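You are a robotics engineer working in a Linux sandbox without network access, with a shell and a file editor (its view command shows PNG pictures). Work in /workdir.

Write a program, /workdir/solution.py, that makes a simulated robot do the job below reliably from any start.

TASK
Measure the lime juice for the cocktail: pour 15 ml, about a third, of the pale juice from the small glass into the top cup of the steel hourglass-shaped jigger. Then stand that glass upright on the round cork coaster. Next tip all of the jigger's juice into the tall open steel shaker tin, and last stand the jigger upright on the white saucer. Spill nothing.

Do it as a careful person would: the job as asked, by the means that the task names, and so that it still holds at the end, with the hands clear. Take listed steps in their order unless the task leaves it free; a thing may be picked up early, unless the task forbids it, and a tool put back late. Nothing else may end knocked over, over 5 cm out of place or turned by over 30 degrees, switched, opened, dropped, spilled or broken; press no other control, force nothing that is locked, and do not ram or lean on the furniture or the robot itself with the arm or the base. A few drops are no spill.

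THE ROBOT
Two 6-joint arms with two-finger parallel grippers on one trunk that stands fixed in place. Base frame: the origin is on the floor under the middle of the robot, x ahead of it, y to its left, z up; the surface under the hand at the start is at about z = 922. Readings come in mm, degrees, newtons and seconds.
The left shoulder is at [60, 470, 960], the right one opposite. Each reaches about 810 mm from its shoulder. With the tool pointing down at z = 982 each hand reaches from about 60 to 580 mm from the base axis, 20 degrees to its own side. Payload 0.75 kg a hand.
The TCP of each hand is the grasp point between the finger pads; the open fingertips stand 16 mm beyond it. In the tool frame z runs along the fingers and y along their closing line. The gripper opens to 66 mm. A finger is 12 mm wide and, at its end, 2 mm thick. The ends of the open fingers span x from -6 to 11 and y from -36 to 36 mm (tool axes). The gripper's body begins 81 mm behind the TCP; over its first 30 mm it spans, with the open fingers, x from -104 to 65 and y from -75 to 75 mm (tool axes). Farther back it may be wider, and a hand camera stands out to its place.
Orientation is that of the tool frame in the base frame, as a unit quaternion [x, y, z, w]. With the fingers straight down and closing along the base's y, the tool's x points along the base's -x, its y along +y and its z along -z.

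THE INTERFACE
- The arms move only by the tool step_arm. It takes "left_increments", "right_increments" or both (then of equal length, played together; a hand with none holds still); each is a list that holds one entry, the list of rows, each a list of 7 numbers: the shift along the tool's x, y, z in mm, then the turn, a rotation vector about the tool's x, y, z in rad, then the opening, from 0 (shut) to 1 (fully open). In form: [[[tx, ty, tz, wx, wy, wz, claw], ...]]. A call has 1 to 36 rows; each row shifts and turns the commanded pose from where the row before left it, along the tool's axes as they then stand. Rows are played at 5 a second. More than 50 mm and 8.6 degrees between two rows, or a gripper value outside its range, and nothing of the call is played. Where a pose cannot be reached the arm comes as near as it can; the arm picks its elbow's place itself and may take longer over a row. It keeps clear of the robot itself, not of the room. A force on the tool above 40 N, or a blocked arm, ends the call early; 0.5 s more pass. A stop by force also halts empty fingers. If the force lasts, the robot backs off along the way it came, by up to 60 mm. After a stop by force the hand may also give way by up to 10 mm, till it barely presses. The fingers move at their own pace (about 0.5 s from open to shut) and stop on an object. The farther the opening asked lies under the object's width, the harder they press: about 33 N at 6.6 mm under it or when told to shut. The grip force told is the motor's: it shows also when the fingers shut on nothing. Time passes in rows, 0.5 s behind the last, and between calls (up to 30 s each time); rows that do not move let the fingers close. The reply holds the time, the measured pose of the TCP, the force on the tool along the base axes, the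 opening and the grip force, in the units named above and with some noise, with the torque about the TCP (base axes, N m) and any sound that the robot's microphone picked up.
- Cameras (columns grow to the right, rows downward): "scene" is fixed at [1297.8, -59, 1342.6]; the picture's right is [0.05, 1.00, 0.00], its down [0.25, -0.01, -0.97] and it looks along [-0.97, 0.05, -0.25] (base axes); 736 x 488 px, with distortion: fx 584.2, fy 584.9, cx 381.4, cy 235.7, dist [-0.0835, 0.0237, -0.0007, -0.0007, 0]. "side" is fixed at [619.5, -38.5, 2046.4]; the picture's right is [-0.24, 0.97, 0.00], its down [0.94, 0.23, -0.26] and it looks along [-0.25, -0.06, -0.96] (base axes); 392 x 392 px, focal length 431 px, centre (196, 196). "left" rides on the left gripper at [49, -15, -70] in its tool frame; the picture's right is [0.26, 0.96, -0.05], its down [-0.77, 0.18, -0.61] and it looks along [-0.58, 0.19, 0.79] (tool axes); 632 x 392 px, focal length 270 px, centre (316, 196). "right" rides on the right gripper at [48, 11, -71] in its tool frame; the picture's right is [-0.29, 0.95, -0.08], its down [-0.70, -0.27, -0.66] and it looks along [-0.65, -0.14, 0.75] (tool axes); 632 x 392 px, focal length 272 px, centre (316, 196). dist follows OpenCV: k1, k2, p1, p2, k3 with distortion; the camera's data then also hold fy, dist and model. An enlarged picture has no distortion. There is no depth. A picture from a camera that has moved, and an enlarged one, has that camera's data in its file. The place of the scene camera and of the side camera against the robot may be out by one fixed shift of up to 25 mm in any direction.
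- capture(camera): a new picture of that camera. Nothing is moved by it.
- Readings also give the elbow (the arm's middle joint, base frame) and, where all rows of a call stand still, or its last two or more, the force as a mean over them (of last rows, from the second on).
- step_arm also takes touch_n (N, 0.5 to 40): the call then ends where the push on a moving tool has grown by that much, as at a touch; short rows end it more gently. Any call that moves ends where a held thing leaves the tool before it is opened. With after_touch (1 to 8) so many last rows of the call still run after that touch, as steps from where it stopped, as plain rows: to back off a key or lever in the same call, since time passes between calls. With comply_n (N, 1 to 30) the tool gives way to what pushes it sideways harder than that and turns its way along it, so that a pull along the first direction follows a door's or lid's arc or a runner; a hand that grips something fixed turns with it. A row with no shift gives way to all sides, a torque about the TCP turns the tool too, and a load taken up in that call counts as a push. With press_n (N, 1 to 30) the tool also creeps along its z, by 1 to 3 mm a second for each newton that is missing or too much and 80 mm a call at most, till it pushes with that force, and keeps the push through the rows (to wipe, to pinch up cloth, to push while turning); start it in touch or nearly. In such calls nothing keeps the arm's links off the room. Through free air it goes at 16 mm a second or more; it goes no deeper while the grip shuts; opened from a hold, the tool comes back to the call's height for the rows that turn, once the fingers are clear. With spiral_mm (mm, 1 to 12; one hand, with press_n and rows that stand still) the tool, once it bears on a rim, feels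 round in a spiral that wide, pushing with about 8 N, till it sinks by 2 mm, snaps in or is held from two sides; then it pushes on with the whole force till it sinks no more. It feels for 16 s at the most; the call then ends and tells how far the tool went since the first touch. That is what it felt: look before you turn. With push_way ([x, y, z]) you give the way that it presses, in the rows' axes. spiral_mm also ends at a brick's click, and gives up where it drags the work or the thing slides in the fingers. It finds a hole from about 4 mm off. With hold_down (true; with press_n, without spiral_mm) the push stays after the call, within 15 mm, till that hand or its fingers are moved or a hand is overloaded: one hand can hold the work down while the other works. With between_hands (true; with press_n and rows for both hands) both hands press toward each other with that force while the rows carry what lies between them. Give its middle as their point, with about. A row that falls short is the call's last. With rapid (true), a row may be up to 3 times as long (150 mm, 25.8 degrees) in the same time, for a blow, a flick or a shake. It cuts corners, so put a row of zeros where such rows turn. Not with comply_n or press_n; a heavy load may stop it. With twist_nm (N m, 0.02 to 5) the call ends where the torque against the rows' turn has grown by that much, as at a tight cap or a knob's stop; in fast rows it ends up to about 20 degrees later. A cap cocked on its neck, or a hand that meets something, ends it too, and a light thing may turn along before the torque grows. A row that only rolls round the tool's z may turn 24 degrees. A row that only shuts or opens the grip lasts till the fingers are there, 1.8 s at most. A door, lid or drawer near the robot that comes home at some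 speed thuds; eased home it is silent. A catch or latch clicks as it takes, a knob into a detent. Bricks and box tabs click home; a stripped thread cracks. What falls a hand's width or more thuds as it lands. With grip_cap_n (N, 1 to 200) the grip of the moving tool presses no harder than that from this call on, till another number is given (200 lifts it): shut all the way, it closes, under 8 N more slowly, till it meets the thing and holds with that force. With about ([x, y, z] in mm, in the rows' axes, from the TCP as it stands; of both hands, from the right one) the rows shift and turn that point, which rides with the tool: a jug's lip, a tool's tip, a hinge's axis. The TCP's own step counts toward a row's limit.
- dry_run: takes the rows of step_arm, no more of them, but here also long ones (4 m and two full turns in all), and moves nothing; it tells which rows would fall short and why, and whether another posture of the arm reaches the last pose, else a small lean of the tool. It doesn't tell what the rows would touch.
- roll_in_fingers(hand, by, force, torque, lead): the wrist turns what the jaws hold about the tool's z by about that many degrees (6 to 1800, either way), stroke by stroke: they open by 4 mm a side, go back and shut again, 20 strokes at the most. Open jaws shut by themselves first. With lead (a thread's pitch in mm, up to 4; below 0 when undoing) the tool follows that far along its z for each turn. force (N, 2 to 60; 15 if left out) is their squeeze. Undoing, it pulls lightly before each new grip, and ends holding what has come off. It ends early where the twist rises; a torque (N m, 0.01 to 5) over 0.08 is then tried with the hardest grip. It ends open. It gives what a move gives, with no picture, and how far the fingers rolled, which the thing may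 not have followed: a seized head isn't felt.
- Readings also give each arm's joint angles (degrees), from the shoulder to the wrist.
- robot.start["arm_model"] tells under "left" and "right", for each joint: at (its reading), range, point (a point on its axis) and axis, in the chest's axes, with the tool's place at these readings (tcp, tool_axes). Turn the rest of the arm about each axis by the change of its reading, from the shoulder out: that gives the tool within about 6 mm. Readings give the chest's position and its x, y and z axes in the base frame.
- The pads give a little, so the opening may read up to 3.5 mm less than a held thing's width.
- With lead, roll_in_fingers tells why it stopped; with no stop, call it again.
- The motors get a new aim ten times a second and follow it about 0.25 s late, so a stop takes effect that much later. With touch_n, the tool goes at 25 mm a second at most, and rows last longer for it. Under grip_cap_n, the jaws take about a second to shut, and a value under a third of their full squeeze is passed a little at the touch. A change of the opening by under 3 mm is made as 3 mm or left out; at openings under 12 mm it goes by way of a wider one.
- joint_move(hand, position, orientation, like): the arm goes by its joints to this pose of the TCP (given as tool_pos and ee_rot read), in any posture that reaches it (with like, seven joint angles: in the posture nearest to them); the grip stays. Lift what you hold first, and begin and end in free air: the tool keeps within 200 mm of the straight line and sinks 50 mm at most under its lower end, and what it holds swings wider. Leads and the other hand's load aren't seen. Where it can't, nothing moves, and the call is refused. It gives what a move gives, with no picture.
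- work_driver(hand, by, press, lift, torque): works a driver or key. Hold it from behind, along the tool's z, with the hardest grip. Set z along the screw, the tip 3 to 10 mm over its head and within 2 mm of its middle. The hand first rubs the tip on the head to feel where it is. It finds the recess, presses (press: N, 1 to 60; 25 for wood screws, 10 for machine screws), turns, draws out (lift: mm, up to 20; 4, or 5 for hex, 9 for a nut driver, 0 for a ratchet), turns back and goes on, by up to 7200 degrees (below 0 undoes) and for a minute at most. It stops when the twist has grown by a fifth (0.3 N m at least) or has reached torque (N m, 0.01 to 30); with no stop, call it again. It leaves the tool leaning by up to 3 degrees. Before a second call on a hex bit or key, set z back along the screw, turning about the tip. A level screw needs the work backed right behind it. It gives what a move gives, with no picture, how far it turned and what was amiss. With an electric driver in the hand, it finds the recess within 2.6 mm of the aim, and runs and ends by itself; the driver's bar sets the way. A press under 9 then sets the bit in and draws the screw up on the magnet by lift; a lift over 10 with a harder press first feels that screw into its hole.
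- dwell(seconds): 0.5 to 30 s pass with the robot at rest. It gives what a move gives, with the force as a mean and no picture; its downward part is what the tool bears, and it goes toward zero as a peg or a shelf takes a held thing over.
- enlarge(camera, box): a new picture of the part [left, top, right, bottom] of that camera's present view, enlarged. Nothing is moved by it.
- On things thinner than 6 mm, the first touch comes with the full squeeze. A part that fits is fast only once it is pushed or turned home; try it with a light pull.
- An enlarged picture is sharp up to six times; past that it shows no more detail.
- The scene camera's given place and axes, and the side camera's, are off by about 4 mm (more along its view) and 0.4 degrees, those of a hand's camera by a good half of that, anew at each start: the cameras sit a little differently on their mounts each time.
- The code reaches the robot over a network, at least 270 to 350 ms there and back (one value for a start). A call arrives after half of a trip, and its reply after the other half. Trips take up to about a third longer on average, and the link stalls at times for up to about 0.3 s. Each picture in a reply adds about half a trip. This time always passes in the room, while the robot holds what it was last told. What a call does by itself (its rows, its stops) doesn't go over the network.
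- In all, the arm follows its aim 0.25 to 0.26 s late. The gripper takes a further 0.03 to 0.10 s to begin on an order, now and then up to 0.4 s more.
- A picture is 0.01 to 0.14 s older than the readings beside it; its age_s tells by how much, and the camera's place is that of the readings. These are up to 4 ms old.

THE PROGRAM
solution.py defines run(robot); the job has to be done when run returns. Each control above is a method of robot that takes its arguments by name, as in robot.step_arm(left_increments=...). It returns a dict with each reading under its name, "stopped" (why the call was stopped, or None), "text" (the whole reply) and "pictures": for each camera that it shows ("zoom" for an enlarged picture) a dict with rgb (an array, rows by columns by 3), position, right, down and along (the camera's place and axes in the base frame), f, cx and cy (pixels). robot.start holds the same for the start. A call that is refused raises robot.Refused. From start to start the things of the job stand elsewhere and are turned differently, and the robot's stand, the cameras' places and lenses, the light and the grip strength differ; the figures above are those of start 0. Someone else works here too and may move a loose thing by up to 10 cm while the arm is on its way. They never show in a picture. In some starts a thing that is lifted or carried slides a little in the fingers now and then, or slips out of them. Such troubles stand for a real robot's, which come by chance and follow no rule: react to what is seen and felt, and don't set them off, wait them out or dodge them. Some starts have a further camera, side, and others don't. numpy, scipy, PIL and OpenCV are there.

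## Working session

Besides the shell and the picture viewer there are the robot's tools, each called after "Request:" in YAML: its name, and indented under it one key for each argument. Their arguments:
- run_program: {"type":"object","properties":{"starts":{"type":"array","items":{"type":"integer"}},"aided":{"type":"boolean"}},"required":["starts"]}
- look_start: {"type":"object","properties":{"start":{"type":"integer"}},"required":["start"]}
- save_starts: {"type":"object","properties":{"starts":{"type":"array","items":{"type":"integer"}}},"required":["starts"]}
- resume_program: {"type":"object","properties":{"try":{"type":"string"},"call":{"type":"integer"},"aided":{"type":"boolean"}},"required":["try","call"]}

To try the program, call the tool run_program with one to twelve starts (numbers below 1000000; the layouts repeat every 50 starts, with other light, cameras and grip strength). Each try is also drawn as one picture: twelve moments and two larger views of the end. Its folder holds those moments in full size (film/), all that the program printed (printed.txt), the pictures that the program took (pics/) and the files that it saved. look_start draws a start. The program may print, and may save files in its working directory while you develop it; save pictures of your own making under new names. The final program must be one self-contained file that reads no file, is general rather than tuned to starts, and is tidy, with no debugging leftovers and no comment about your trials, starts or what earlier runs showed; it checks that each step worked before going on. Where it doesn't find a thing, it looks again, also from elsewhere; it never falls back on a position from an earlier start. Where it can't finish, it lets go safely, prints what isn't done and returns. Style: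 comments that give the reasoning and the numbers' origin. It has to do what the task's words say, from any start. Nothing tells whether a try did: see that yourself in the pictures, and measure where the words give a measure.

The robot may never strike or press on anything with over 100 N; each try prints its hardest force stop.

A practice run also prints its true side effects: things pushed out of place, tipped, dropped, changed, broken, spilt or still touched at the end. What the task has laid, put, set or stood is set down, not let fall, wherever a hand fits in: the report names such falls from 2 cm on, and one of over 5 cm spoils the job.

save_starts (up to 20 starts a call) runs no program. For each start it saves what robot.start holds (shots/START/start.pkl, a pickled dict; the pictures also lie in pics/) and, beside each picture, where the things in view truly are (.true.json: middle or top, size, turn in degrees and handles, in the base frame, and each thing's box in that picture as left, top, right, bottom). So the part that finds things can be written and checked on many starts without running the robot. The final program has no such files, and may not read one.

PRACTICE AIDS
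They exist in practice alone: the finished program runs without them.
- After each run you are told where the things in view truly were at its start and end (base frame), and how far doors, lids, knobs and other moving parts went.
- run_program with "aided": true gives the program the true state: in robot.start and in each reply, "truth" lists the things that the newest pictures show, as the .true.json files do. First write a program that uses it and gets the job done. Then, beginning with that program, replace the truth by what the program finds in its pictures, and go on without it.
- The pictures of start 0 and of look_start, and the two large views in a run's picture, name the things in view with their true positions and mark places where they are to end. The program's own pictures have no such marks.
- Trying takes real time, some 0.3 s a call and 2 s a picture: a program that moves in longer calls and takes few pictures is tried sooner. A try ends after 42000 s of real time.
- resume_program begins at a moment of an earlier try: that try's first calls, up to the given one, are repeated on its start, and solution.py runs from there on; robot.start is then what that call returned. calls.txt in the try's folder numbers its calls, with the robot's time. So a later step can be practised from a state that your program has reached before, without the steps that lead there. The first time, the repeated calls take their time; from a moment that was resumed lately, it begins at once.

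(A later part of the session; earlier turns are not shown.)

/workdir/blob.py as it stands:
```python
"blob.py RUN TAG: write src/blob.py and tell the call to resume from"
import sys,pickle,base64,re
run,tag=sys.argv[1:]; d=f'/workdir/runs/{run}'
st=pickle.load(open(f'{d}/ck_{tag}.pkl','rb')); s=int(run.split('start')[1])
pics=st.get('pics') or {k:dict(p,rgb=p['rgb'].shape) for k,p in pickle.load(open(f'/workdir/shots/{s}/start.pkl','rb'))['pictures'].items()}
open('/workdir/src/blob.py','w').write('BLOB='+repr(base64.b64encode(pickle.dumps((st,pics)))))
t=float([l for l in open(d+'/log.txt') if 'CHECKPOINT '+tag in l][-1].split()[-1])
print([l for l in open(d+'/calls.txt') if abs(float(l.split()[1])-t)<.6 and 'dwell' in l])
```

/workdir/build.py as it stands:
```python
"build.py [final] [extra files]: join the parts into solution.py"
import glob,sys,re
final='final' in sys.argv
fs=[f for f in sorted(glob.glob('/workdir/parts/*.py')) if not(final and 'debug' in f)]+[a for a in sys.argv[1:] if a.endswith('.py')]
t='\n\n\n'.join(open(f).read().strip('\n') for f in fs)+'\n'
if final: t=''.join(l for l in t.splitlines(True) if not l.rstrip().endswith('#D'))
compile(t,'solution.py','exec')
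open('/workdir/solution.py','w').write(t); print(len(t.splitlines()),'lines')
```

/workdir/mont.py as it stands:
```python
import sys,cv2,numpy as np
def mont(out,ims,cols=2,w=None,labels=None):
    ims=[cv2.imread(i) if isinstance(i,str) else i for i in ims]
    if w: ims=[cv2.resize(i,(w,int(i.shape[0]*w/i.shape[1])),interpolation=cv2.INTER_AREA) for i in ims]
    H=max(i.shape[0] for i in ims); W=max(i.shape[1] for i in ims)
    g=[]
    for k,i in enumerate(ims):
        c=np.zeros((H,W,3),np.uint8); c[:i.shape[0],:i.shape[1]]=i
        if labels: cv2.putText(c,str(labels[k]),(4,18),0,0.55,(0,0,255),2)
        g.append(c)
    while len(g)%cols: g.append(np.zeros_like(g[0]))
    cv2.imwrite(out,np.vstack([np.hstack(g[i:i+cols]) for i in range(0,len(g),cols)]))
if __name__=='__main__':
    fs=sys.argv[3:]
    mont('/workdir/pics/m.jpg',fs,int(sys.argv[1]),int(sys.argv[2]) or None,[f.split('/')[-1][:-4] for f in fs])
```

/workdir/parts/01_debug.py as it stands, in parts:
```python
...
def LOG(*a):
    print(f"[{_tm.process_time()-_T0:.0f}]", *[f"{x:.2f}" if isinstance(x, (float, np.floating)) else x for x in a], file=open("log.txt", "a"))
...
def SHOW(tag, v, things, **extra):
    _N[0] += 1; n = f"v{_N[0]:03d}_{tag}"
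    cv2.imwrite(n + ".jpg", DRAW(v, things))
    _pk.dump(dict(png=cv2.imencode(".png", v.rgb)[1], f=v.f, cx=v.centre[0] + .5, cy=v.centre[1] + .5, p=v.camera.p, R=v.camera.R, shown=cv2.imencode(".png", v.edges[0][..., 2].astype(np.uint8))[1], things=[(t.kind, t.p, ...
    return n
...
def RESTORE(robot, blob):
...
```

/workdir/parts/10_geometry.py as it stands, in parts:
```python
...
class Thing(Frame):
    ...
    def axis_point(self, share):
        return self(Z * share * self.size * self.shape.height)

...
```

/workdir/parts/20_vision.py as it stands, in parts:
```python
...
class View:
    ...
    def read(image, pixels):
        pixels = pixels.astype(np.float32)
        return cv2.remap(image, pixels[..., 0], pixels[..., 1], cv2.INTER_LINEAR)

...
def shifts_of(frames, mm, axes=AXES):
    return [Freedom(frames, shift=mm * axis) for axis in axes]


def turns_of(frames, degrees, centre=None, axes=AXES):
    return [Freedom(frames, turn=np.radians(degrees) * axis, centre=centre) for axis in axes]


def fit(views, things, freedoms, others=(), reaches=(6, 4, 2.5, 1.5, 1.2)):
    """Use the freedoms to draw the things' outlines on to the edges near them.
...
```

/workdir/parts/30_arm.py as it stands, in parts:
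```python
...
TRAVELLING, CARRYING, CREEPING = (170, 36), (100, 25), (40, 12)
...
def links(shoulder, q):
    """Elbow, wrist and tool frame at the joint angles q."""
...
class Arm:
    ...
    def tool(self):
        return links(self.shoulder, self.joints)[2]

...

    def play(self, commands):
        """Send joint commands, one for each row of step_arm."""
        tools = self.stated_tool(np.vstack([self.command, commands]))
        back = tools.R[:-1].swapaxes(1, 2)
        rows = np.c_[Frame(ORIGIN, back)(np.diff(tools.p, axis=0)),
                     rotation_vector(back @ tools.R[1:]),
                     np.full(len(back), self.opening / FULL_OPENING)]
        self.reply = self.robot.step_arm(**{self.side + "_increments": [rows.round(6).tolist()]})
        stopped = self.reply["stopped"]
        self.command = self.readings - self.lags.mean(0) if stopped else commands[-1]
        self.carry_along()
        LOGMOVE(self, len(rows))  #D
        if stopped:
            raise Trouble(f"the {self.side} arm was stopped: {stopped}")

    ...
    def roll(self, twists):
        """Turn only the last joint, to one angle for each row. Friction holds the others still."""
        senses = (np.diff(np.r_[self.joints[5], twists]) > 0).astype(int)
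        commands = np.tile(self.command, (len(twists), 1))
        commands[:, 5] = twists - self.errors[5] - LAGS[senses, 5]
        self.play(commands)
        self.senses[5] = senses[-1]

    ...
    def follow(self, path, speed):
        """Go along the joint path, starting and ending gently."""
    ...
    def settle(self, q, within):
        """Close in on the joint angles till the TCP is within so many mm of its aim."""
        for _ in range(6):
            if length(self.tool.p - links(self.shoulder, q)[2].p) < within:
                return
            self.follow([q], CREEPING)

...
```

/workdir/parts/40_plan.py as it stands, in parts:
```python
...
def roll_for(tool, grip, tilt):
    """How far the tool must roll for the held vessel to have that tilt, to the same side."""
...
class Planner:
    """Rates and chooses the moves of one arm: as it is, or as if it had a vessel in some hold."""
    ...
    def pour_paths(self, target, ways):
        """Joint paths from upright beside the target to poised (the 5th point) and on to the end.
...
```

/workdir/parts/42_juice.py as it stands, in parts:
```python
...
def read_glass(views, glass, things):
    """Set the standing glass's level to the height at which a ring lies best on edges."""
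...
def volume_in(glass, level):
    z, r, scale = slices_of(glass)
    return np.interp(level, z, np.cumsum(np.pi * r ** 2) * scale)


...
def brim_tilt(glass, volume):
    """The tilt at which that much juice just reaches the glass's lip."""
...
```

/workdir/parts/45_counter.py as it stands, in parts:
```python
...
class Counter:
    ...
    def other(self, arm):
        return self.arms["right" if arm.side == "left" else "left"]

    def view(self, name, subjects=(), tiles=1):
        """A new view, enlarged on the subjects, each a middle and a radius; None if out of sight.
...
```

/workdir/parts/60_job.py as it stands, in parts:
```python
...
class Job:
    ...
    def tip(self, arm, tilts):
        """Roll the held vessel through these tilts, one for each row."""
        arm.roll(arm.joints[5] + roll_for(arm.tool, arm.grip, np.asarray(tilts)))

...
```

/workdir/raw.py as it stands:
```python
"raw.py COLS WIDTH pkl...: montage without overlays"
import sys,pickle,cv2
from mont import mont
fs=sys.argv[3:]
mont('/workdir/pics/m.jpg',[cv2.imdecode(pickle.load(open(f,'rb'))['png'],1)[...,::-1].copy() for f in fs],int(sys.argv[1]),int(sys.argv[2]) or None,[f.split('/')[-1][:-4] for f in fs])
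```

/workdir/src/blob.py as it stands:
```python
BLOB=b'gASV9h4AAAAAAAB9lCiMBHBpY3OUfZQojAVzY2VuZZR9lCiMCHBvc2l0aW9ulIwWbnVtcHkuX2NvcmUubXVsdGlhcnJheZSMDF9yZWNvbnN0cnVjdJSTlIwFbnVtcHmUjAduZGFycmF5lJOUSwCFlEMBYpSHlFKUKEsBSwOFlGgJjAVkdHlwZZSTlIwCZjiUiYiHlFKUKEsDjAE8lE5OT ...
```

```bash
cd /workdir && cut -c1-210 runs/017_start22/log.txt | grep -v 'errors\|shown' | tail -n +12
```

```text
[38] mezcal bottle [ 600.3 -353.   927.5] 1.01 0.64
[38] coaster [409.5 166.1 927.5] 1.01 0.44
[38] jigger [447.4  47.3 927.5] 1.00 0.47
[39]   track coaster 0.38 gain -25.83 [0. 0. 0.]
[39]   mine-true gla [  4.9 -10.3  -0.3] jig [ 4.6 -8.9 -0.8] tin [  5.5 -10.7   0. ] sau [ 5.1 -9.7 12.1] coa [ 6.2 -7.8 -0.5]
[41] leg glass 1.54 (0, 1) left Hold(pitch=30, height=45, width=57) take 0.56 pour 0.76 put 0.22 [411.2 166.2 933.5]
[41] route left 80 1.62
[42] look left glass tool [-1.5 -7.7 -0.7] [-0.5 -1.   0. ] subject [ 468.  -127.   927.5] [0.7 0.5 0.4]
[42]   mine-true gla [  5.  -10.   -0.3] jig [ 4.5 -8.9 -0.8] tin [  5.4 -10.7   0. ] sau [ 4.7 -9.7 12.1] coa [ 6.2 -7.6 -0.5]
[43] look left glass tool [-0.1 -0.1  0.8] [-0.1  0.1 -0.1] subject [ 468.1 -127.2  927.5] [0.7 0.5 0.3]
[43]   mine-true gla [  5.1 -10.2  -0.3] jig [ 4.5 -8.9 -0.8] tin [  5.4 -10.6   0. ] sau [ 4.6 -9.7 12.1] coa [ 6.8 -7.3 -0.5]
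[43] glass level 30.80 ml 55.79 peak 121.28 size 100.19
[43] width 57.10 57.11
[44]   load 0 [-2.  2.] 38.07 35.59
[44] look left glass tool [-0.  -2.1  0.2] [ 0.2 -0.1 -0.2] subject [ 468.6 -127.3  952.5] [0.6 0.3 0.3]
[44]   grip [ 2.2 -0.4 44.6] [  0.6 -29.6] tilt 0.98 [0.6 0.3 0.3]
[44]   mine-true gla [  4.1 -11.3  -0.1] jig [ 4.5 -9.  -0.8] tin [  5.6 -10.5   0. ] sau [ 4.8 -9.7 12.1] coa [ 7.1 -6.9 -0.5]
[44] pour 0.80 [-10. -70.  11.  23.]
[44] route left 80 0.65
[45] route right 80 0.20
[46]   track tin 0.32 gain -1.20 [ 15. -21.   0.]
[46]   track martini glass 0.30 gain 1.21 [0. 0. 0.]
[46]   track liqueur bottle 0.22 gain 9.08 [0. 0. 0.]
[47]   track mezcal bottle 0.18 gain 28.36 [ 6. 18.  0.]
[47]   track coaster 0.41 gain 9.97 [-3.  0.  0.]
[47]   track tin 0.31 gain -0.73 [ 12. -12.   0.]
[48]   track martini glass 0.30 gain 1.21 [0. 0. 0.]
[48]   track liqueur bottle 0.23 gain 8.27 [0. 0. 0.]
[48]   track coaster 0.41 gain 9.97 [-3.  0.  0.]
[48]   load 0 [4. 4.] 27.70 -49.47
[49] look left jigger tool [-0.1  4.9  3.7] [-0.9  0.3  0.1] subject [447.2  47.  927.5] [0.4 0.5 0.5 0.4]
[49]   grip [ 2.3 -0.3 49.8] [  0.4 -30.4] tilt 0.73 [0.5 0.4 0.2 0.4]
[49] look right jigger tool [ 2.3 -9.4  1.1] [-0.3  1.  -0.3] subject [447.2  47.  927.5] [0.4 0.5 0.5 0.4]
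[49]   mine-true gla [ 4.  -7.4  4.5] jig [ 4.2 -9.  -0.8] tin [  3.6 -10.7   0. ] sau [ 4.6 -9.8 12.1] coa [ 5.9 -7.9 -0.5]
[50]   track tin 0.18 gain 5.00 [51. 30.  0.]
[50]   track martini glass 0.30 gain 1.06 [-3.  0.  0.]
[50]   track liqueur bottle 0.21 gain -1.98 [93.  9.  0.]
[50]   track bottle cap 0.29 gain -1.71 [0. 0. 0.]
[50]   track coaster 0.37 gain -12.23 [0. 0. 0.]
[51]   load -3 [0. 0.] 11.58 8.46
[51] look left jigger tool [ 0.2 -3.  -1.7] [ 0.9 -0.1  1.2] subject [447.2  47.  927.5] [0.3 0.5 0.4 0.5]
[51]   grip [ 4.1 -0.  50.6] [  0.  -33.1] tilt 43.01 [0.5 0.6 0.2 0.4]
[51] look right jigger tool [ 0.1 -0.5  2. ] [-0.3 -0.   0.1] subject [447.2  47.  927.5] [0.3 0.5 0.4 0.5]
[51]   mine-true gla [ 4.9 -8.9  1. ] jig [ 4.2 -9.  -0.8] tin [  4.1 -10.6   0. ] sau [ 4.6 -9.8 12.1] coa [ 6.  -7.7 -0.5]
[51] poised off [ 0.2 -0.5 -1.3]
[51] CHECKPOINT glass 135.10
[51] dash 55.79 from 43.01 [52.5 58.7 65.9 73.1 73.1 65.9 58.7 52.5]
[51]   jigger step 0.00 83.00 seen from []
[51]   jigger step 0.21 105.60 seen from [99.6]
[51]   jigger step 0.17 107.20 seen from [84.6]
[51] POURED 13.35
[52] route right 80 0.00
[52] route left 80 1.96
[53]   track shaker lid 0.30 gain 10.80 [-3.  0.  0.]
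[53]   track martini glass 0.34 gain 68.05 [-3.  0.  0.]
[53]   track bottle cap 0.27 gain 1.04 [  9. 129.   0.]
[53]   track coaster 0.31 gain -17.59 [ 0. -3.  0.]
[54]   track shaker lid 0.30 gain 9.60 [-3.  0.  0.]
[54]   track martini glass 0.41 gain 0.37 [0. 0. 0.]
[54]   track bottle cap 0.27 gain 1.04 [  9. 129.   0.]
[54]   track coaster 0.32 gain -19.06 [ 0. -3.  0.]
[54]   load 0 [2. 2.] 14.20 -19.14
[54] look left coaster tool [ 2.   1.3 -1.8] [-0.3 -0.1  0.4] subject [409.6 166.1 927.5] [ 0.4  0.3 -1. ]
[54]   grip [ 3.8  0.1 52.8] [ -0.  -33.2] tilt 0.59 [0.6 0.4 0.3]
[55]   mine-true gla [ 2.3 -6.7 -1.2] jig [ 4.3 -9.  -0.8] tin [ 5.5 -9.6  0. ] sau [ 5.1 -9.9 12.1] coa [ 4.6 -7.9 -0.5]
[55]   track shaker lid 0.33 gain -3.12 [0. 0. 0.]
[55]   track martini glass 0.40 gain 1.39 [0. 0. 0.]
[55]   track bottle cap 0.31 gain -1.59 [0. 0. 0.]
[56]   track coaster 0.25 gain -14.11 [0. 0. 0.]
[56]   load 0 [0. 2.] 13.61 12.85
[56] look left coaster tool [-0.3 -0.4  0.1] [-0.   0.1  0.3] subject [409.3 165.8 927.5] [ 0.4  0.2 -0.1]
[56]   grip [ 3.6 -0.1 52.8] [  0.2 -33.3] tilt 0.54 [0.6 0.4 0.3]
[56]   mine-true gla [ 2.8 -7.2 -1. ] jig [ 4.7 -8.6 -0.8] tin [ 8.3 -7.8  0. ] sau [ 5.  -9.8 12.1] coa [ 4.3 -8.2 -0.5]
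[56] lower [-2.8 -6.9 -7.5 -7.6 -7.8]
[56] lowered [ 3.8 -2.7 -0.3] 1.40
[56]   mine-true gla [ 2.4 -6.4 -2.6] jig [ 4.7 -8.6 -0.8] tin [ 8.3 -7.8  0. ] sau [ 5.  -9.8 12.1] coa [ 3.3 -7.2 -0.5]
[57]   track shaker lid 0.32 gain -13.34 [0. 0. 0.]
[57]   track coaster 0.32 gain -23.22 [0. 0. 0.]
[57]   track jigger 0.41 gain -0.04 [0. 0. 0.]
[58] look left glass tool [ 2.6 -0.   1.8] [ 0.3 -0.1 -0.5] subject [414.1 163.3 933.5] [0.6 0.4 0.4]
[58]   mine-true gla [ 4.1 -7.7 -0.3] jig [ 4.6 -8.9 -0.8] tin [ 5.1 -9.5  0. ] sau [  4.8 -10.   12.1] coa [ 2.8 -7.4 -0.5]
[58]   track coaster 0.35 gain -24.50 [0. 0. 0.]
[58]   track jigger 0.41 gain 0.28 [0. 0. 0.]
[58]   mine-true gla [ 4.  -7.8 -0.3] jig [ 4.6 -8.9 -0.8] tin [ 5.1 -9.5  0. ] sau [  4.8 -10.   12.1] coa [ 2.8 -7.3 -0.5]
[59] glass level 24.60 ml 40.39 peak 101.87 size 100.19
[59]   track mezcal bottle -0.02 gain 224.21 [ -3. -15.   0.]
[59]   track coaster 0.34 gain -29.67 [0. 0. 0.]
[59]   track jigger 0.40 gain 0.07 [0. 0. 0.]
[59]   track coaster 0.34 gain -29.67 [0. 0. 0.]
[60]   track jigger 0.40 gain 0.07 [0. 0. 0.]
[60]   mine-true gla [ 4.1 -7.8 -0.3] jig [ 4.5 -8.9 -0.8] tin [  5.6 -10.6   0. ] sau [ 5.2 -9.6 12.1] coa [ 3.3 -7.5 -0.5]
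[61] leg jigger 2.05 (0, 1) right Hold(pitch=22, height=74, width=17) take 0.25 pour 1.64 put 0.16 [584.2  -2.6 933.5]
[62] route left 80 0.00
[62] route right 80 0.17
[63]   track martini glass 0.34 gain -11.94 [3. 0. 0.]
[63]   track shaker lid 0.38 gain -4.15 [0. 0. 0.]
[63]   track martini glass 0.20 gain 42.52 [ 21. 141.   0.]
[63]   track bottle cap 0.19 gain 27.01 [75. 90.  0.]
[63]   track coaster 0.32 gain -22.86 [0. 0. 0.]
[64]   track martini glass 0.34 gain -12.44 [3. 0. 0.]
[64]   track shaker lid 0.37 gain -4.04 [0. 0. 0.]
[64]   track martini glass 0.34 gain -0.02 [0. 0. 0.]
[64]   track bottle cap 0.40 gain -0.84 [-3. -6.  0.]
[65]   track coaster 0.33 gain -22.82 [0. 0. 0.]
[65] look right jigger tool [-8.6  1.1 -1. ] [0.5 0.  0.3] subject [447.7  47.1 927.5] [0.4 0.4 0.4]
[65]   mine-true gla [ 3.8 -7.7 -0.3] jig [ 4.7 -8.9 -0.8] tin [  5.6 -10.6   0. ] sau [ 4.6 -9.8 12.1] coa [ 3.3 -7.2 -0.5]
[66]   track martini glass 0.36 gain -3.11 [3. 0. 0.]
[66]   track shaker lid 0.41 gain -3.29 [0. 0. 0.]
[66]   track martini glass 0.14 gain 35.71 [ 75. -51.   0.]
[66]   track bottle cap -0.02 gain 23.47 [147.  96.   0.]
[66]   track coaster 0.33 gain -22.86 [0. 0. 0.]
[67]   track jigger 0.41 gain 0.13 [0. 0. 0.]
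[67]   track martini glass 0.36 gain -3.31 [3. 0. 0.]
[67]   track shaker lid 0.41 gain -3.59 [0. 0. 0.]
[67]   track martini glass 0.37 gain -0.21 [0. 0. 0.]
[68]   track bottle cap -0.02 gain 23.77 [147.  96.   0.]
[68]   track coaster 0.33 gain -22.88 [0. 0. 0.]
[68]   track jigger 0.41 gain 0.01 [0. 0. 0.]
[68] look right jigger tool [ 4.3  1.9 -1.1] [0.1 0.3 0.6] subject [447.3  47.1 927.5] [0.4 0.4 0.4]
[68]   mine-true gla [ 3.9 -7.8 -0.3] jig [ 4.3 -8.9 -0.8] tin [  5.6 -10.6   0. ] sau [ 4.6 -9.8 12.1] coa [ 3.2 -7.3 -0.5]
[68] width 16.50 17.00
[69]   track martini glass 0.36 gain -8.83 [3. 0. 0.]
[69]   track shaker lid 0.40 gain -0.29 [0. 0. 0.]
[69]   track martini glass 0.02 gain 27.36 [-96. -90.   0.]
[70]   track coaster 0.35 gain -20.72 [0. 0. 0.]
[70]   track martini glass 0.37 gain -5.31 [3. 0. 0.]
[70]   track shaker lid 0.42 gain 0.01 [0. 0. 0.]
[71]   track martini glass 0.25 gain 0.59 [0. 0. 0.]
[71]   track coaster 0.35 gain -20.72 [0. 0. 0.]
[71]   load -6 [2. 0.] 22.14 13.30
[71] look right jigger tool [1.3 0.6 1. ] [-0.2  0.2  0. ] subject [448.6  47.2 961.1] [0.4 0.5 0.4]
[71]   grip [ 2.1  0.1 74.6] [  0.6 -23.1] tilt 0.79 [0.4 0.5 0.4]
[71]   mine-true gla [ 3.7 -7.7 -0.3] jig [ 4.  -7.8 -1.2] tin [  5.6 -10.6   0. ] sau [ 4.8 -9.7 12.1] coa [ 3.2 -7.2 -0.5]
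[72] pour 1.73 [ 50. -90.  38.  50.]
[72] route right 80 0.76
[72]   load -9 [-2.  4.] 34.44 31.07
[72] look right tin tool [ -7.8  -0.2 -14.1] [ 1.3  0.2 -1.3] subject [ 573.4 -231.7  927.5] [ 0.7  0.6 -1. ]
[72]   grip [-2.  -2.2 73.5] [  3.8 -31.2] tilt 8.43 [0.3 0.2 0.4]
[72]   mine-true gla [ 3.7 -7.7 -0.3] jig [  3.1 -11.5  -9.7] tin [  5.4 -10.7   0. ] sau [ 4.8 -9.6 12.1] coa [ 3.2 -7.2 -0.5]
[73]   load -6 [-2.  2.] 34.61 33.60
[73] look right tin tool [12.  -2.2 -4.9] [0.2 1.8 1.9] subject [ 573.8 -231.6  927.5] [ 0.7  0.6 -0.2]
[73]   grip [-5.7 -1.4 72.6] [  4.2 -36.9] tilt 22.87 [0.3 0.1 0.5]
[73]   mine-true gla [ 3.7 -7.7 -0.3] jig [ 13.4 -22.2 -15.4] tin [  5.8 -10.6   0. ] sau [ 4.8 -9.7 12.1] coa [ 3.2 -7.2 -0.5]
[73] poised off [25.7  4.6  1.8]
[73]   load -3 [-2.  2.] 36.34 33.65
[74] look right tin tool [-4.6  7.1  8.4] [-0.9 -0.7 -0.7] subject [ 573.6 -231.8  927.5] [ 0.7  0.6 -1. ]
[74]   grip [-11.6  -0.5  71.3] [  7.2 -39.2] tilt 23.31 [0.2 0.2 0.2]
[74]   mine-true gla [ 3.7 -7.7 -0.3] jig [  4.9 -21.8  -3.3] tin [  5.6 -10.8   0. ] sau [ 4.8 -9.6 12.1] coa [ 3.2 -7.2 -0.5]
[74] poised off [0.1 4.  9.6]
[74]   load -3 [ 6. -2.] 41.06 28.01
[74] look right tin tool [-1.4  1.6 -6.3] [ 1.  -0.7 -0.7] subject [ 573.5 -231.9  927.5] [ 0.7  0.6 -1. ]
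[74]   grip [-9.  -1.4 73.4] [  7.  -41.7] tilt 21.43 [0.2 0.  0.4]
[75]   mine-true gla [ 3.7 -7.7 -0.3] jig [  4.2 -18.8 -11.9] tin [  5.5 -10.9   0. ] sau [ 4.8 -9.7 12.1] coa [ 3.2 -7.2 -0.5]
[75] poised off [ 3.   7.8 -3.8]
[75] CHECKPOINT jigger 286.70
```

```bash
cd /workdir && ls runs/017_start22/*.jpg | xargs -n1 basename | tr '\n' ' ' | sed 's/.jpg//g' | cut -c1-1200; grep -n 'shown' runs/017_start22/log.txt | awk '{print $3}' | tr '\n' ' '; python3 raw.py 3 640 runs/017_start22/*_read.pkl runs/017_start22/v02[789]_look.pkl
```

```text
v001_raw v002_raw v003_raw v004_raw v005_raw v006_survey v007_survey v008_survey v009_survey v010_survey v011_look v012_look v013_look v014_look v015_look v016_look v017_look v018_look v019_look v020_look v021_look v022_look v023_look v024_look v025_look v026_look v027_look v028_look v029_look v030_read v031_read v032_read v033_look v034_look v035_look v036_look v037_look v038_look v039_look v040_look v041_look v042_look v043_look v044_look v045_look v046_look v047_look v048_look v049_look v050_look v051_look v052_look v053_look v054_look v055_look v056_look v057_look v058_look v059_look v060_look v061_look v062_look v063_look v064_look v065_look v066_look 
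v011_look v013_look v016_look v019_look v022_look v026_look v033_look v036_look v039_look v042_look v044_look v046_look v049_look v052_look v055_look v058_look v061_look v064_look 
```

View /workdir/pics/m.jpg

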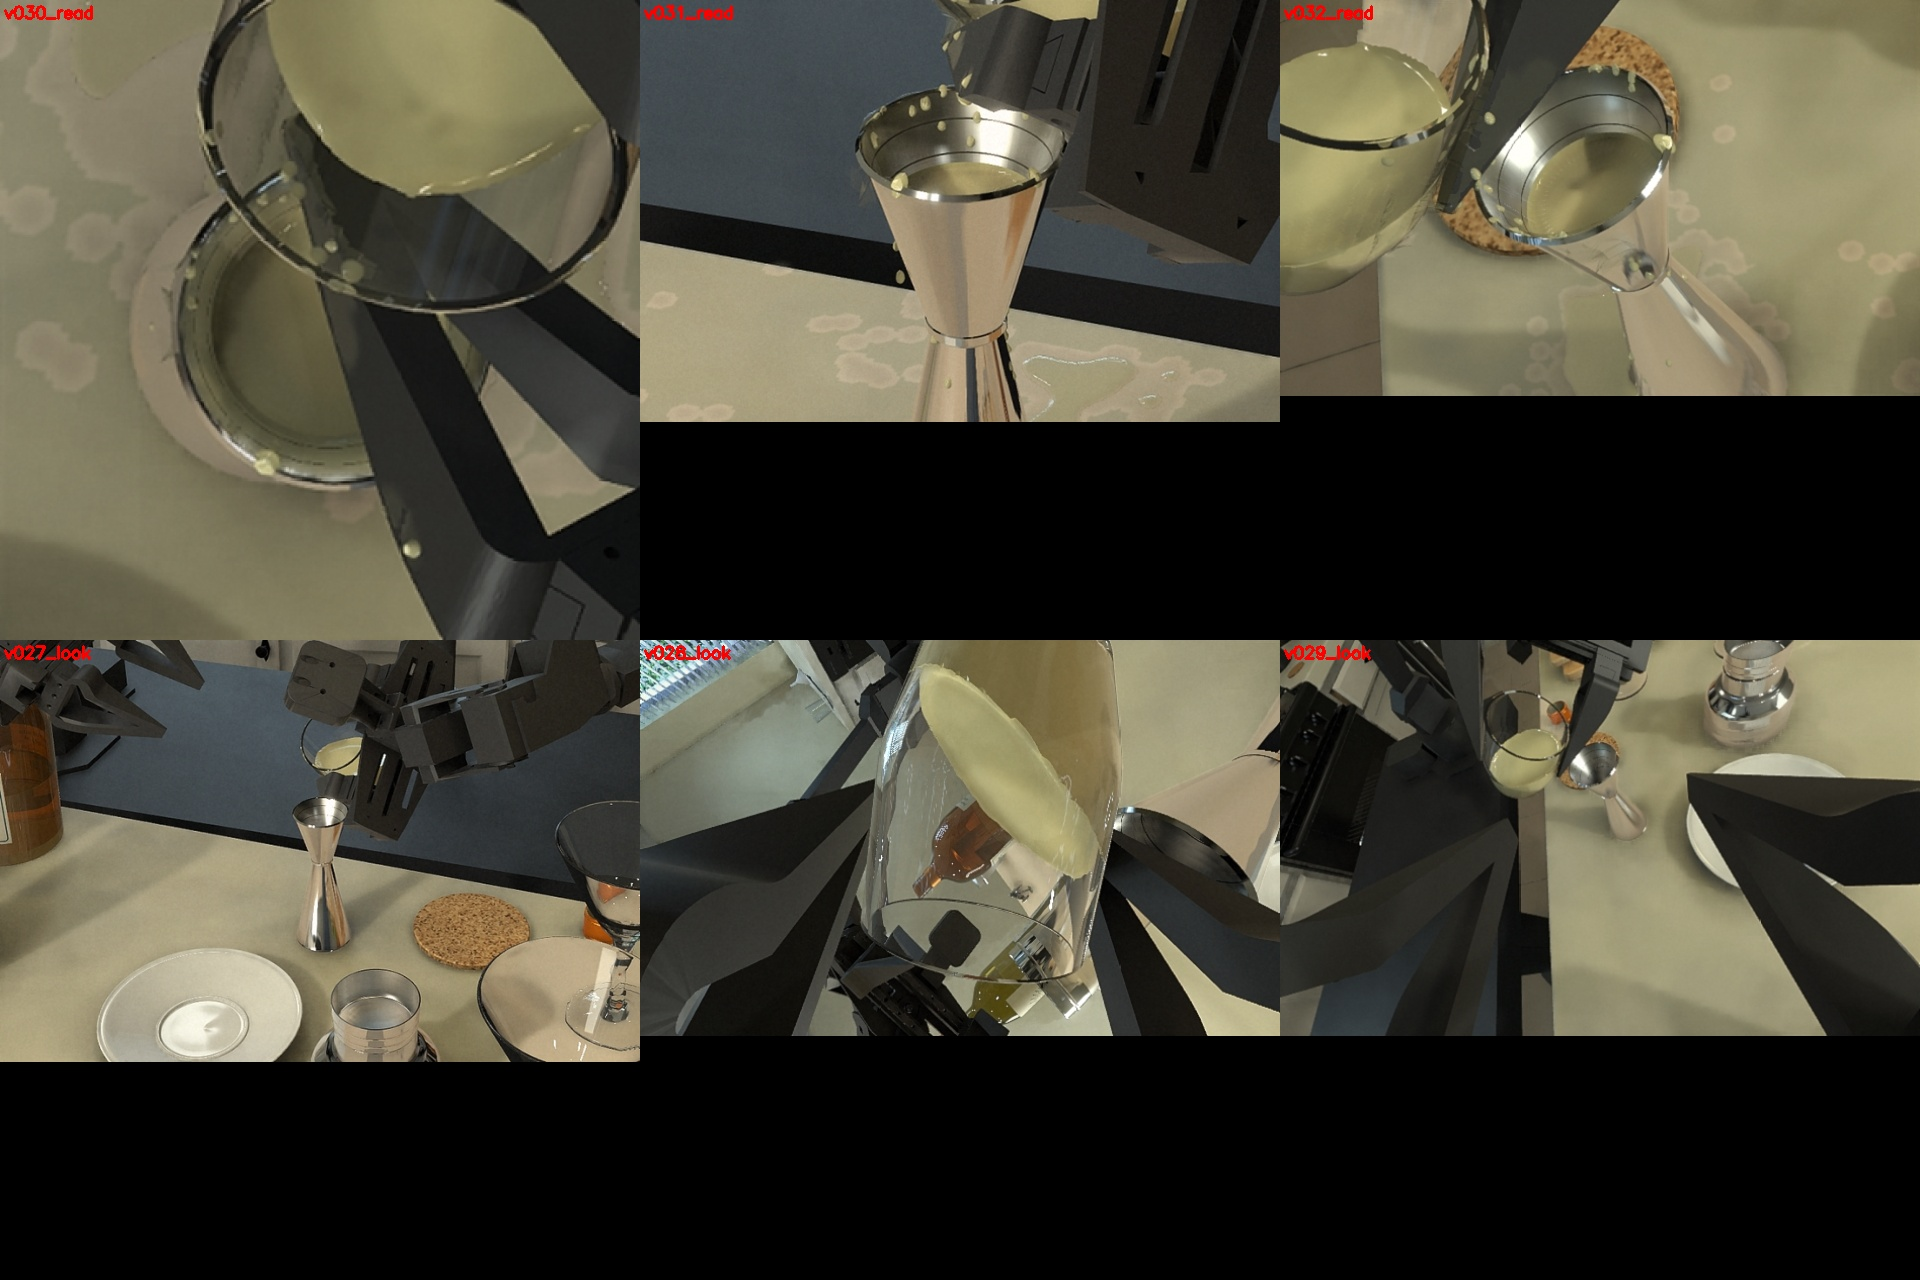

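```bash
cd /workdir && for r in 011 012 013 014 015 016; do echo $r $(ls runs/${r}_start23/*.pkl | xargs -n1 basename | sed 's/.pkl//' | tr '\n' ' '); tail -6 runs/${r}_start23/solution.py | cut -c1-220; done
```

```text
011 ck_pour v001_raw v002_raw v003_raw v004_raw v005_raw v006_survey v007_survey v008_survey v009_survey v010_survey v011_over v012_pre v013_pre2 v014_at v015_shut v016_lift v017_obs
        for dz in (7,4,1,-2,-5,-8,-11):
            q=arm.solve(Frame(tool.p+dz*Z,tool.R)); arm.play(np.array([q+c0]*3)); LOG(dz,arm.tool.p-tool.p,arm.reply[arm.side+'_contact_force']); tru('down',kind)
        arm.play(np.array([arm.readings-arm.lags.mean(0)]*3)); LOG('relax',arm.tool.p-tool.p,arm.reply[arm.side+'_contact_force'])
        arm.load=None; v.p=foot; v.R=AXES.copy(); arm.set_opening(66,5); LOG('open',arm.tool.p-tool.p); tru('open',kind)
        line(arm,arm.tool@Frame(-STAND_OFF*Z)); tru('clear',kind); look(arm,'left')
    travel(R,REST)
012 v001_L49 v002_scene49 v003_L62 v004_scene62 v005_L62b v006_scene62b v007_L62c v008_scene62c v009_L45 v010_scene45
        q=p.holding(tipped(v,J,way,np.linspace(a,b,12)[1:])); arm.follow(q,speed); return q[-1]
    def pics(b):
        SHOW(f'L{b}',c.view('left',[(J.axis_point(1),45)]),c.things); SHOW(f'scene{b}',c.view('scene',[(J.axis_point(1),50)]),c.things)
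    tilt(45,49,(30,6)); pics(49)
    q=p.holding(tipped(v,J,way,np.array([54,59,62.]))); arm.lead(q); pics(62); pics('62b'); robot.dwell(seconds=2); pics('62c'); tru('62','glass')
    tilt(62,45,CARRYING); pics(45)
013 v001_L49 v002_scene49 v003_L58 v004_scene58 v005_L62 v006_scene62 v007_L64 v008_scene64 v009_L66 v010_scene66
        SHOW(f'L{b}',c.view('left',[(J.axis_point(1),45)]),c.things); SHOW(f'scene{b}',c.view('scene',[(J.axis_point(1),50)]),c.things)
    POURS['glass']=(1,14,75)
    arm.settle(tilt(45,49,(30,6))); pics(49); a=49
    for b in (58,62,64,66):
        tilt(a,b,(30,6)); a=b; robot.dwell(seconds=3); pics(b); tru(b,'glass')
    tilt(a,45,CARRYING)
014 v001_L49 v002_scene49 v003_scene70 v004_L70 v005_L48 v006_scene48
    def pics(b):
        SHOW(f'L{b}',c.view('left',[(J.axis_point(1),45)]),c.things); SHOW(f'scene{b}',c.view('scene',[(J.axis_point(1),50)]),c.things)
    POURS['glass']=(8,18,75)
    tilt(45,49,(30,6)); pics(49)
    q=p.holding(tipped(v,J,way,np.array([55,61,66,70.]))); arm.lead(q); SHOW('scene70',c.view('scene',[(J.axis_point(1),50)]),c.things);SHOW(f'L70',c.view('left',[(J.axis_point(1),45)]),c.things)
    q=p.holding(tipped(v,J,way,np.array([64,58,52,48.]))); arm.lead(q); pics(48)
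015 v001_L49 v002_scene49 v003_L48 v004_scene48
        q=p.holding(tipped(v,J,way,np.linspace(a,b,12)[1:])); arm.follow(q,speed); return q[-1]
    def pics(b):
        SHOW(f'L{b}',c.view('left',[(J.axis_point(1),45)]),c.things); SHOW(f'scene{b}',c.view('scene',[(J.axis_point(1),50)]),c.things)
    POURS['glass']=(6,27,75); way[2]=-8
    arm.settle(tilt(45,49,(30,6))); pics(49)
    q=p.holding(tipped(v,J,way,np.array([54,61,68,75,75,75,68,61,54,48.]))); arm.lead(q); pics(48)
016 v001_L49 v002_scene49 v003_L48 v004_scene48
        t=np.array(t,float); r=np.radians(t); h=gap/np.sin(r)+inset/np.tan(r)+way[2]
        rim=Frame(J.axis_point(1),about(Z,way[0]))
        return p.holding(rim@Frame(X*(inset-22+0*h)[...,None]+h[...,None]*Z,about(Y,t))@Frame(-v.size*np.array([28.4,0,72]),about(Z,way[1])))
    way[2]=-8
    q=lipped(49,15,7); arm.follow([q],CREEPING); arm.settle(q); pics(49)
    arm.lead(lipped([55,63,71,74,74,66,58,50,47.],15,7)); pics(48)
```

```bash
cd /workdir && python3 raw.py 3 600 runs/014_start23/v003_scene70.pkl runs/014_start23/v004_L70.pkl runs/012_start23/v003_L62.pkl runs/012_start23/v004_scene62.pkl runs/012_start23/v006_scene62b.pkl runs/015_start23/v004_scene48.pkl
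```

```text
(no output)
```

View /workdir/pics/m.jpg

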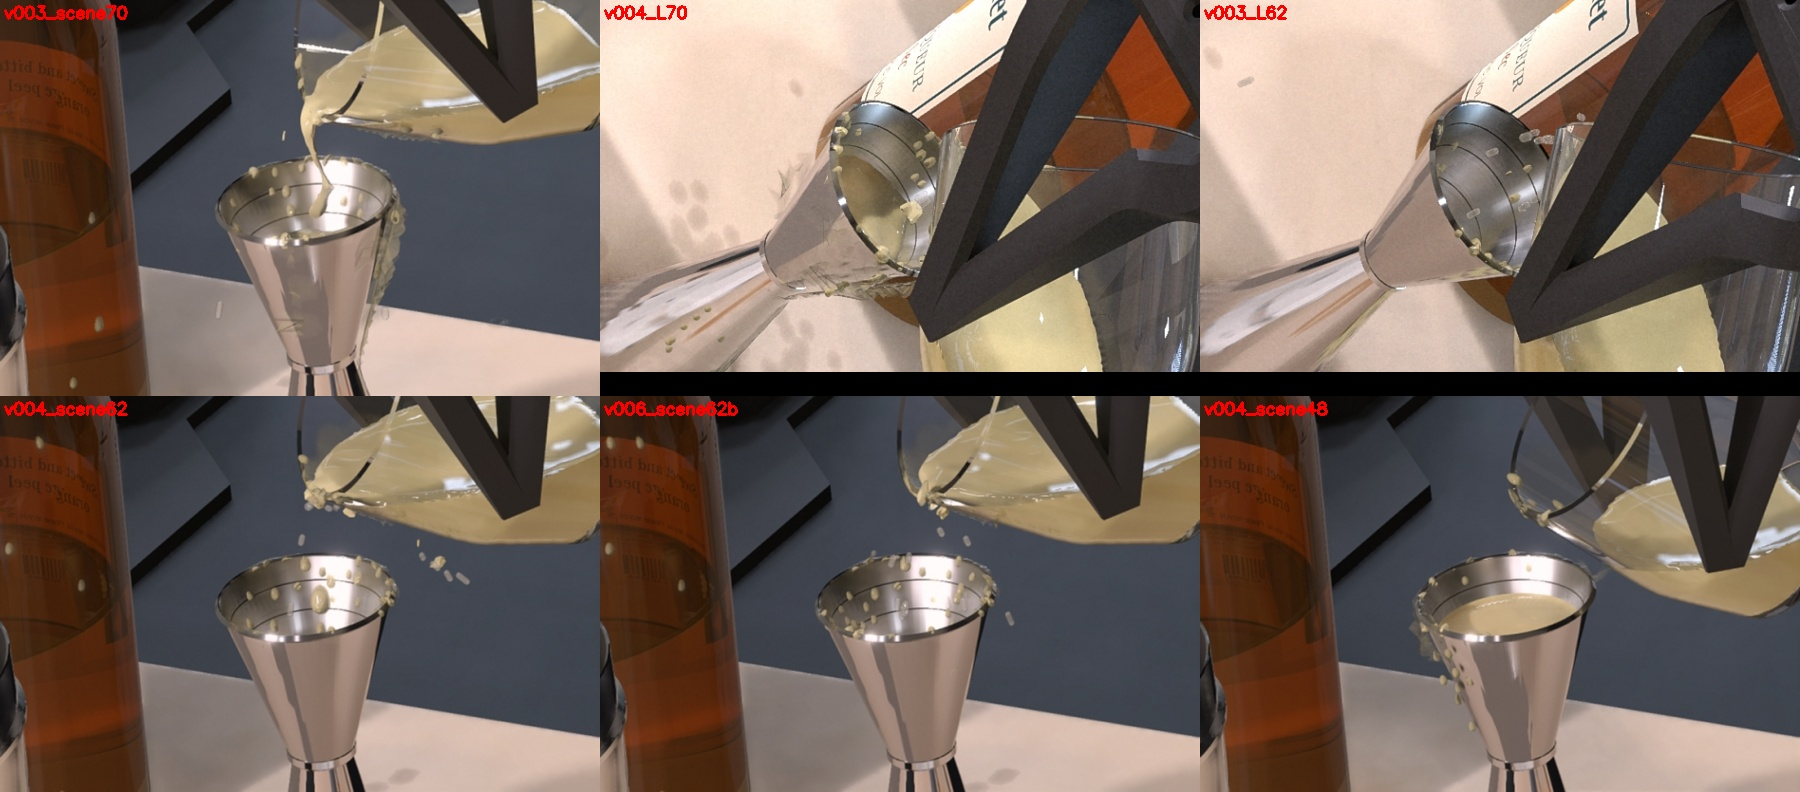

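```bash
cd /workdir && python3 blob.py 017_start22 glass && cat > mkexp.py <<'E'
"mkexp.py heading spin inset height lead 'shares': a dash from the checkpoint"
import sys,subprocess
h,s,i,ht,lead,shares=sys.argv[1:7]
open('/workdir/src/expr.py','w').write(f'''
def run(robot):
    c=RESTORE(robot,BLOB); job=Job.__new__(Job); job.robot,job.counter=robot,c
    arm=[a for a in c.arms.values() if a.load][0]; arms=[arm,c.other(arm)]; g,J=c['glass'],c['jigger']
    way=np.array([{h},{s},{i},{ht}],float)
    path=Planner(c,arm).pour_paths(J,way[None])[0][0]
    arm.settle(path[4],1.0); LOG('off',arm.tool.p-links(arm.shoulder,path[4])[2].p)
    V=volume_in(g,g.level); a=brim_tilt(g,V)-7; peak=brim_tilt(g,V-15)+{lead}
    job.tip(arm,np.linspace(g.tilt,a,5)); robot.dwell(seconds=1)
    tilts=a+(peak-a)*np.array({shares}); LOG('dash',tilts,roll_for(arm.tool,arm.grip,tilts))
    job.tip(arm,tilts); robot.dwell(seconds=2)
    arm.follow(path[4::-1],CARRYING); robot.dwell(seconds=1)
    got=job.read(arms,J)
    v=c.view(arm.side); g.level=None; fit([v],[g],shifts_of([g],1)+turns_of([g],1,arm.tool.p)); read_glass([v],g,[g])
    print('jigger',got,'glass lost',V-volume_in(g,g.level))
    SHOW('wet',c.view(arms[1].side,[(J.axis_point(.3),90)]),[])
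''')
subprocess.run(['python3','build.py','src/blob.py','src/expr.py'])
E
python3 - <<'E'
p='/workdir/parts/30_arm.py'; t=open(p).read()
t=t.replace('def play(self, commands):','def play(self, commands, **options):')
t=t.replace('''        self.reply = self.robot.step_arm(**{self.side + "_increments": [rows.round(6).tolist()]})
''','''        options[self.side + "_increments"] = [rows.round(6).tolist()]
        self.reply = self.robot.step_arm(**options)
''')
t=t.replace('''        self.play(commands)
        self.senses[5]''','''        self.play(commands, rapid=True)
        self.senses[5]''')
open(p,'w').write(t)
E
python3 mkexp.py -10 -70 17 26 14 '[.33,.67,1,0,-.2]'
```

```text
['72 135.1 s dwell\n']
1630 lines
```

Request:
resume_program:
  try: "017_start22"
  call: 72

```text
start 22: the program crashed; ended at 143 s after 5 calls; force stops 0; side effects: lime glass tipped; lime glass is still touched; picture: runs/018_start22/film.png
truly, at the start (base frame, mm): lime juice glass middle [463.0, -117.0, 964.0], turned 177.0 degrees; jigger middle [443.0, 56.0, 989.0], turned -157.0 degrees; coaster top [405.0, 174.0, 934.0], turned -173.0 degrees; shaker tin middle [568.0, -221.0, 1011.0], turned -89.0 degrees; salt saucer top [579.0, 7.0, 934.0], turned 79.0 degrees; garnish board middle [401.0, 481.0, 951.0], turned 94.0 degrees; egg middle [452.0, 468.0, 964.0], turned -49.0 degrees; orange liqueur bottle middle [388.0, -276.0, 1037.0], turned 74.0 degrees; ice cube middle [388.0, -679.0, 1017.0], turned 150.0 degrees; ice cube middle [431.0, -666.0, 1017.0], turned 73.0 degrees; martini glass middle [487.0, 299.0, 1011.0], turned 21.0 degrees; ice cube middle [377.0, -723.0, 1017.0], turned -163.0 degrees; terracotta dish middle [522.0,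 433.0, 964.0], turned 92.0 degrees; bottle cap middle [377.0, 279.0, 940.0], turned 107.0 degrees; ice cube middle [421.0, -710.0, 1017.0], turned 165.0 degrees; lime wheel middle [513.0, 595.0, 946.0], turned 117.0 degrees
truly, at the end (base frame, mm): lime juice glass middle [398.0, 66.0, 1087.0], turned 98.0 degrees; jigger middle [443.0, 56.0, 989.0], turned -157.0 degrees; coaster top [405.0, 174.0, 934.0], turned -173.0 degrees; shaker tin middle [568.0, -221.0, 1011.0], turned -89.0 degrees; salt saucer top [579.0, 7.0, 934.0], turned 79.0 degrees; coaster middle [405.0, 174.0, 931.0], turned -173.0 degrees; saucer middle [579.0, 7.0, 938.0], turned 79.0 degrees; shaker cap middle [612.0, 150.0, 1014.0], turned 34.0 degrees; shaker strainer top middle [611.0, 149.0, 965.0], turned 36.0 degrees; martini glass middle [487.0, 299.0, 1011.0], turned 21.0 degrees; orange liqueur bottle middle [388.0, -276.0, 1037.0], turned 74.0 degrees; bottle cap middle [377.0, 279.0, 940.0], turned 107.0 degrees; mezcal bottle middle [594.0, -340.0, 1103.0], turned 121.0 degrees; bottle pourer middle [594.0, -340.0, 1301.0], turned 121.0 degrees; martini glass middle [656.0, 278.0, 1011.0], turned -59.0 degrees; terracotta dish middle [522.0, 433.0, 964.0], turned 92.0 degrees
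Traceback (most recent call last):
  File "solution.py", line 1625, in run
    job.tip(arm,tilts); robot.dwell(seconds=2)
    ~~~~~~~^^^^^^^^^^^
  File "solution.py", line 1525, in tip
    arm.roll(arm.joints[5] + roll_for(arm.tool, arm.grip, np.asarray(tilts)))
    ~~~~~~~~^^^^^^^^^^^^^^^^^^^^^^^^^^^^^^^^^^^^^^^^^^^^^^^^^^^^^^^^^^^^^^^^^
  File "solution.py", line 782, in roll
    self.play(commands, rapid=True)
    ~~~~~~~~~^^^^^^^^^^^^^^^^^^^^^^
  File "solution.py", line 761, in play
    self.reply = self.robot.step_arm(**options)
                 ~~~~~~~~~~~~~~~~~~~^^^^^^^^^^^
Refused: row 4 steps farther than a row can; nothing moved
```

```bash
cd /workdir; python3 mkexp.py -10 -70 21 28 8 '[.3,.65,1,1,.3,-.2]'
```

```text
1630 lines
```

Request:
resume_program:
  try: "017_start22"
  call: 72

```text
start 22: the program ran to its end; ended at 161 s after 16 calls; force stops 0; side effects: spilled 7 ml or g; lime glass is still touched; something was spilt; picture: runs/019_start22/film.png
truly, at the start (base frame, mm): lime juice glass middle [463.0, -117.0, 964.0], turned 177.0 degrees; jigger middle [443.0, 56.0, 989.0], turned -157.0 degrees; coaster top [405.0, 174.0, 934.0], turned -173.0 degrees; shaker tin middle [568.0, -221.0, 1011.0], turned -89.0 degrees; salt saucer top [579.0, 7.0, 934.0], turned 79.0 degrees; garnish board middle [401.0, 481.0, 951.0], turned 94.0 degrees; egg middle [452.0, 468.0, 964.0], turned -49.0 degrees; orange liqueur bottle middle [388.0, -276.0, 1037.0], turned 74.0 degrees; ice cube middle [388.0, -679.0, 1017.0], turned 150.0 degrees; ice cube middle [431.0, -666.0, 1017.0], turned 73.0 degrees; martini glass middle [487.0, 299.0, 1011.0], turned 21.0 degrees; ice cube middle [377.0, -723.0, 1017.0],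 turned -163.0 degrees; terracotta dish middle [522.0, 433.0, 964.0], turned 92.0 degrees; bottle cap middle [377.0, 279.0, 940.0], turned 107.0 degrees; ice cube middle [421.0, -710.0, 1017.0], turned 165.0 degrees; lime wheel middle [513.0, 595.0, 946.0], turned 117.0 degrees
truly, at the end (base frame, mm): lime juice glass middle [377.0, 68.0, 1093.0], turned 104.0 degrees; jigger middle [443.0, 56.0, 989.0], turned -157.0 degrees; coaster top [405.0, 174.0, 934.0], turned -173.0 degrees; shaker tin middle [568.0, -221.0, 1011.0], turned -89.0 degrees; salt saucer top [579.0, 7.0, 934.0], turned 79.0 degrees; coaster middle [405.0, 174.0, 931.0], turned -173.0 degrees; saucer middle [579.0, 7.0, 938.0], turned 79.0 degrees; orange liqueur bottle middle [388.0, -276.0, 1037.0], turned 74.0 degrees; shaker cap middle [612.0, 150.0, 1014.0], turned 34.0 degrees; bottle cap middle [377.0, 279.0, 940.0], turned 107.0 degrees; martini glass middle [487.0, 299.0, 1011.0], turned 21.0 degrees; shaker strainer top middle [611.0, 149.0, 965.0], turned 36.0 degrees; mezcal bottle middle [594.0, -340.0, 1103.0], turned 121.0 degrees; bottle pourer middle [594.0, -340.0, 1301.0], turned 121.0 degrees; martini glass middle [656.0, 278.0, 1011.0], turned -59.0 degrees; terracotta dish middle [522.0, 433.0, 964.0], turned 92.0 degrees
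jigger None glass lost 12.507260913890057
```

```bash
cd /workdir; cat runs/018*/log.txt runs/019*/log.txt; python3 raw.py 4 480 runs/01[89]*/v*.pkl
```

```text
[0] off [-0.2 -0.2  0.7]
[0] dash [61.4 70.5 79.4 52.5 47.1] [-10.6 -22.  -33.5   0.2   6.7]
[0] off [ 0.4 -0.1  0.6]
[0] dash [58.8 66.1 73.4 73.4 58.8 48.3] [ -7.2 -16.3 -25.5 -25.5  -7.2   5.5]
[1]   jigger step 0.04 109.60 seen from [82.]
[1]   jigger step 0.01 108.20 seen from [99.6]
[1]   jigger step 0.11 97.20 seen from [84.6]
[1] glass level 25.80 ml 43.28 peak 38.12 size 100.19
```

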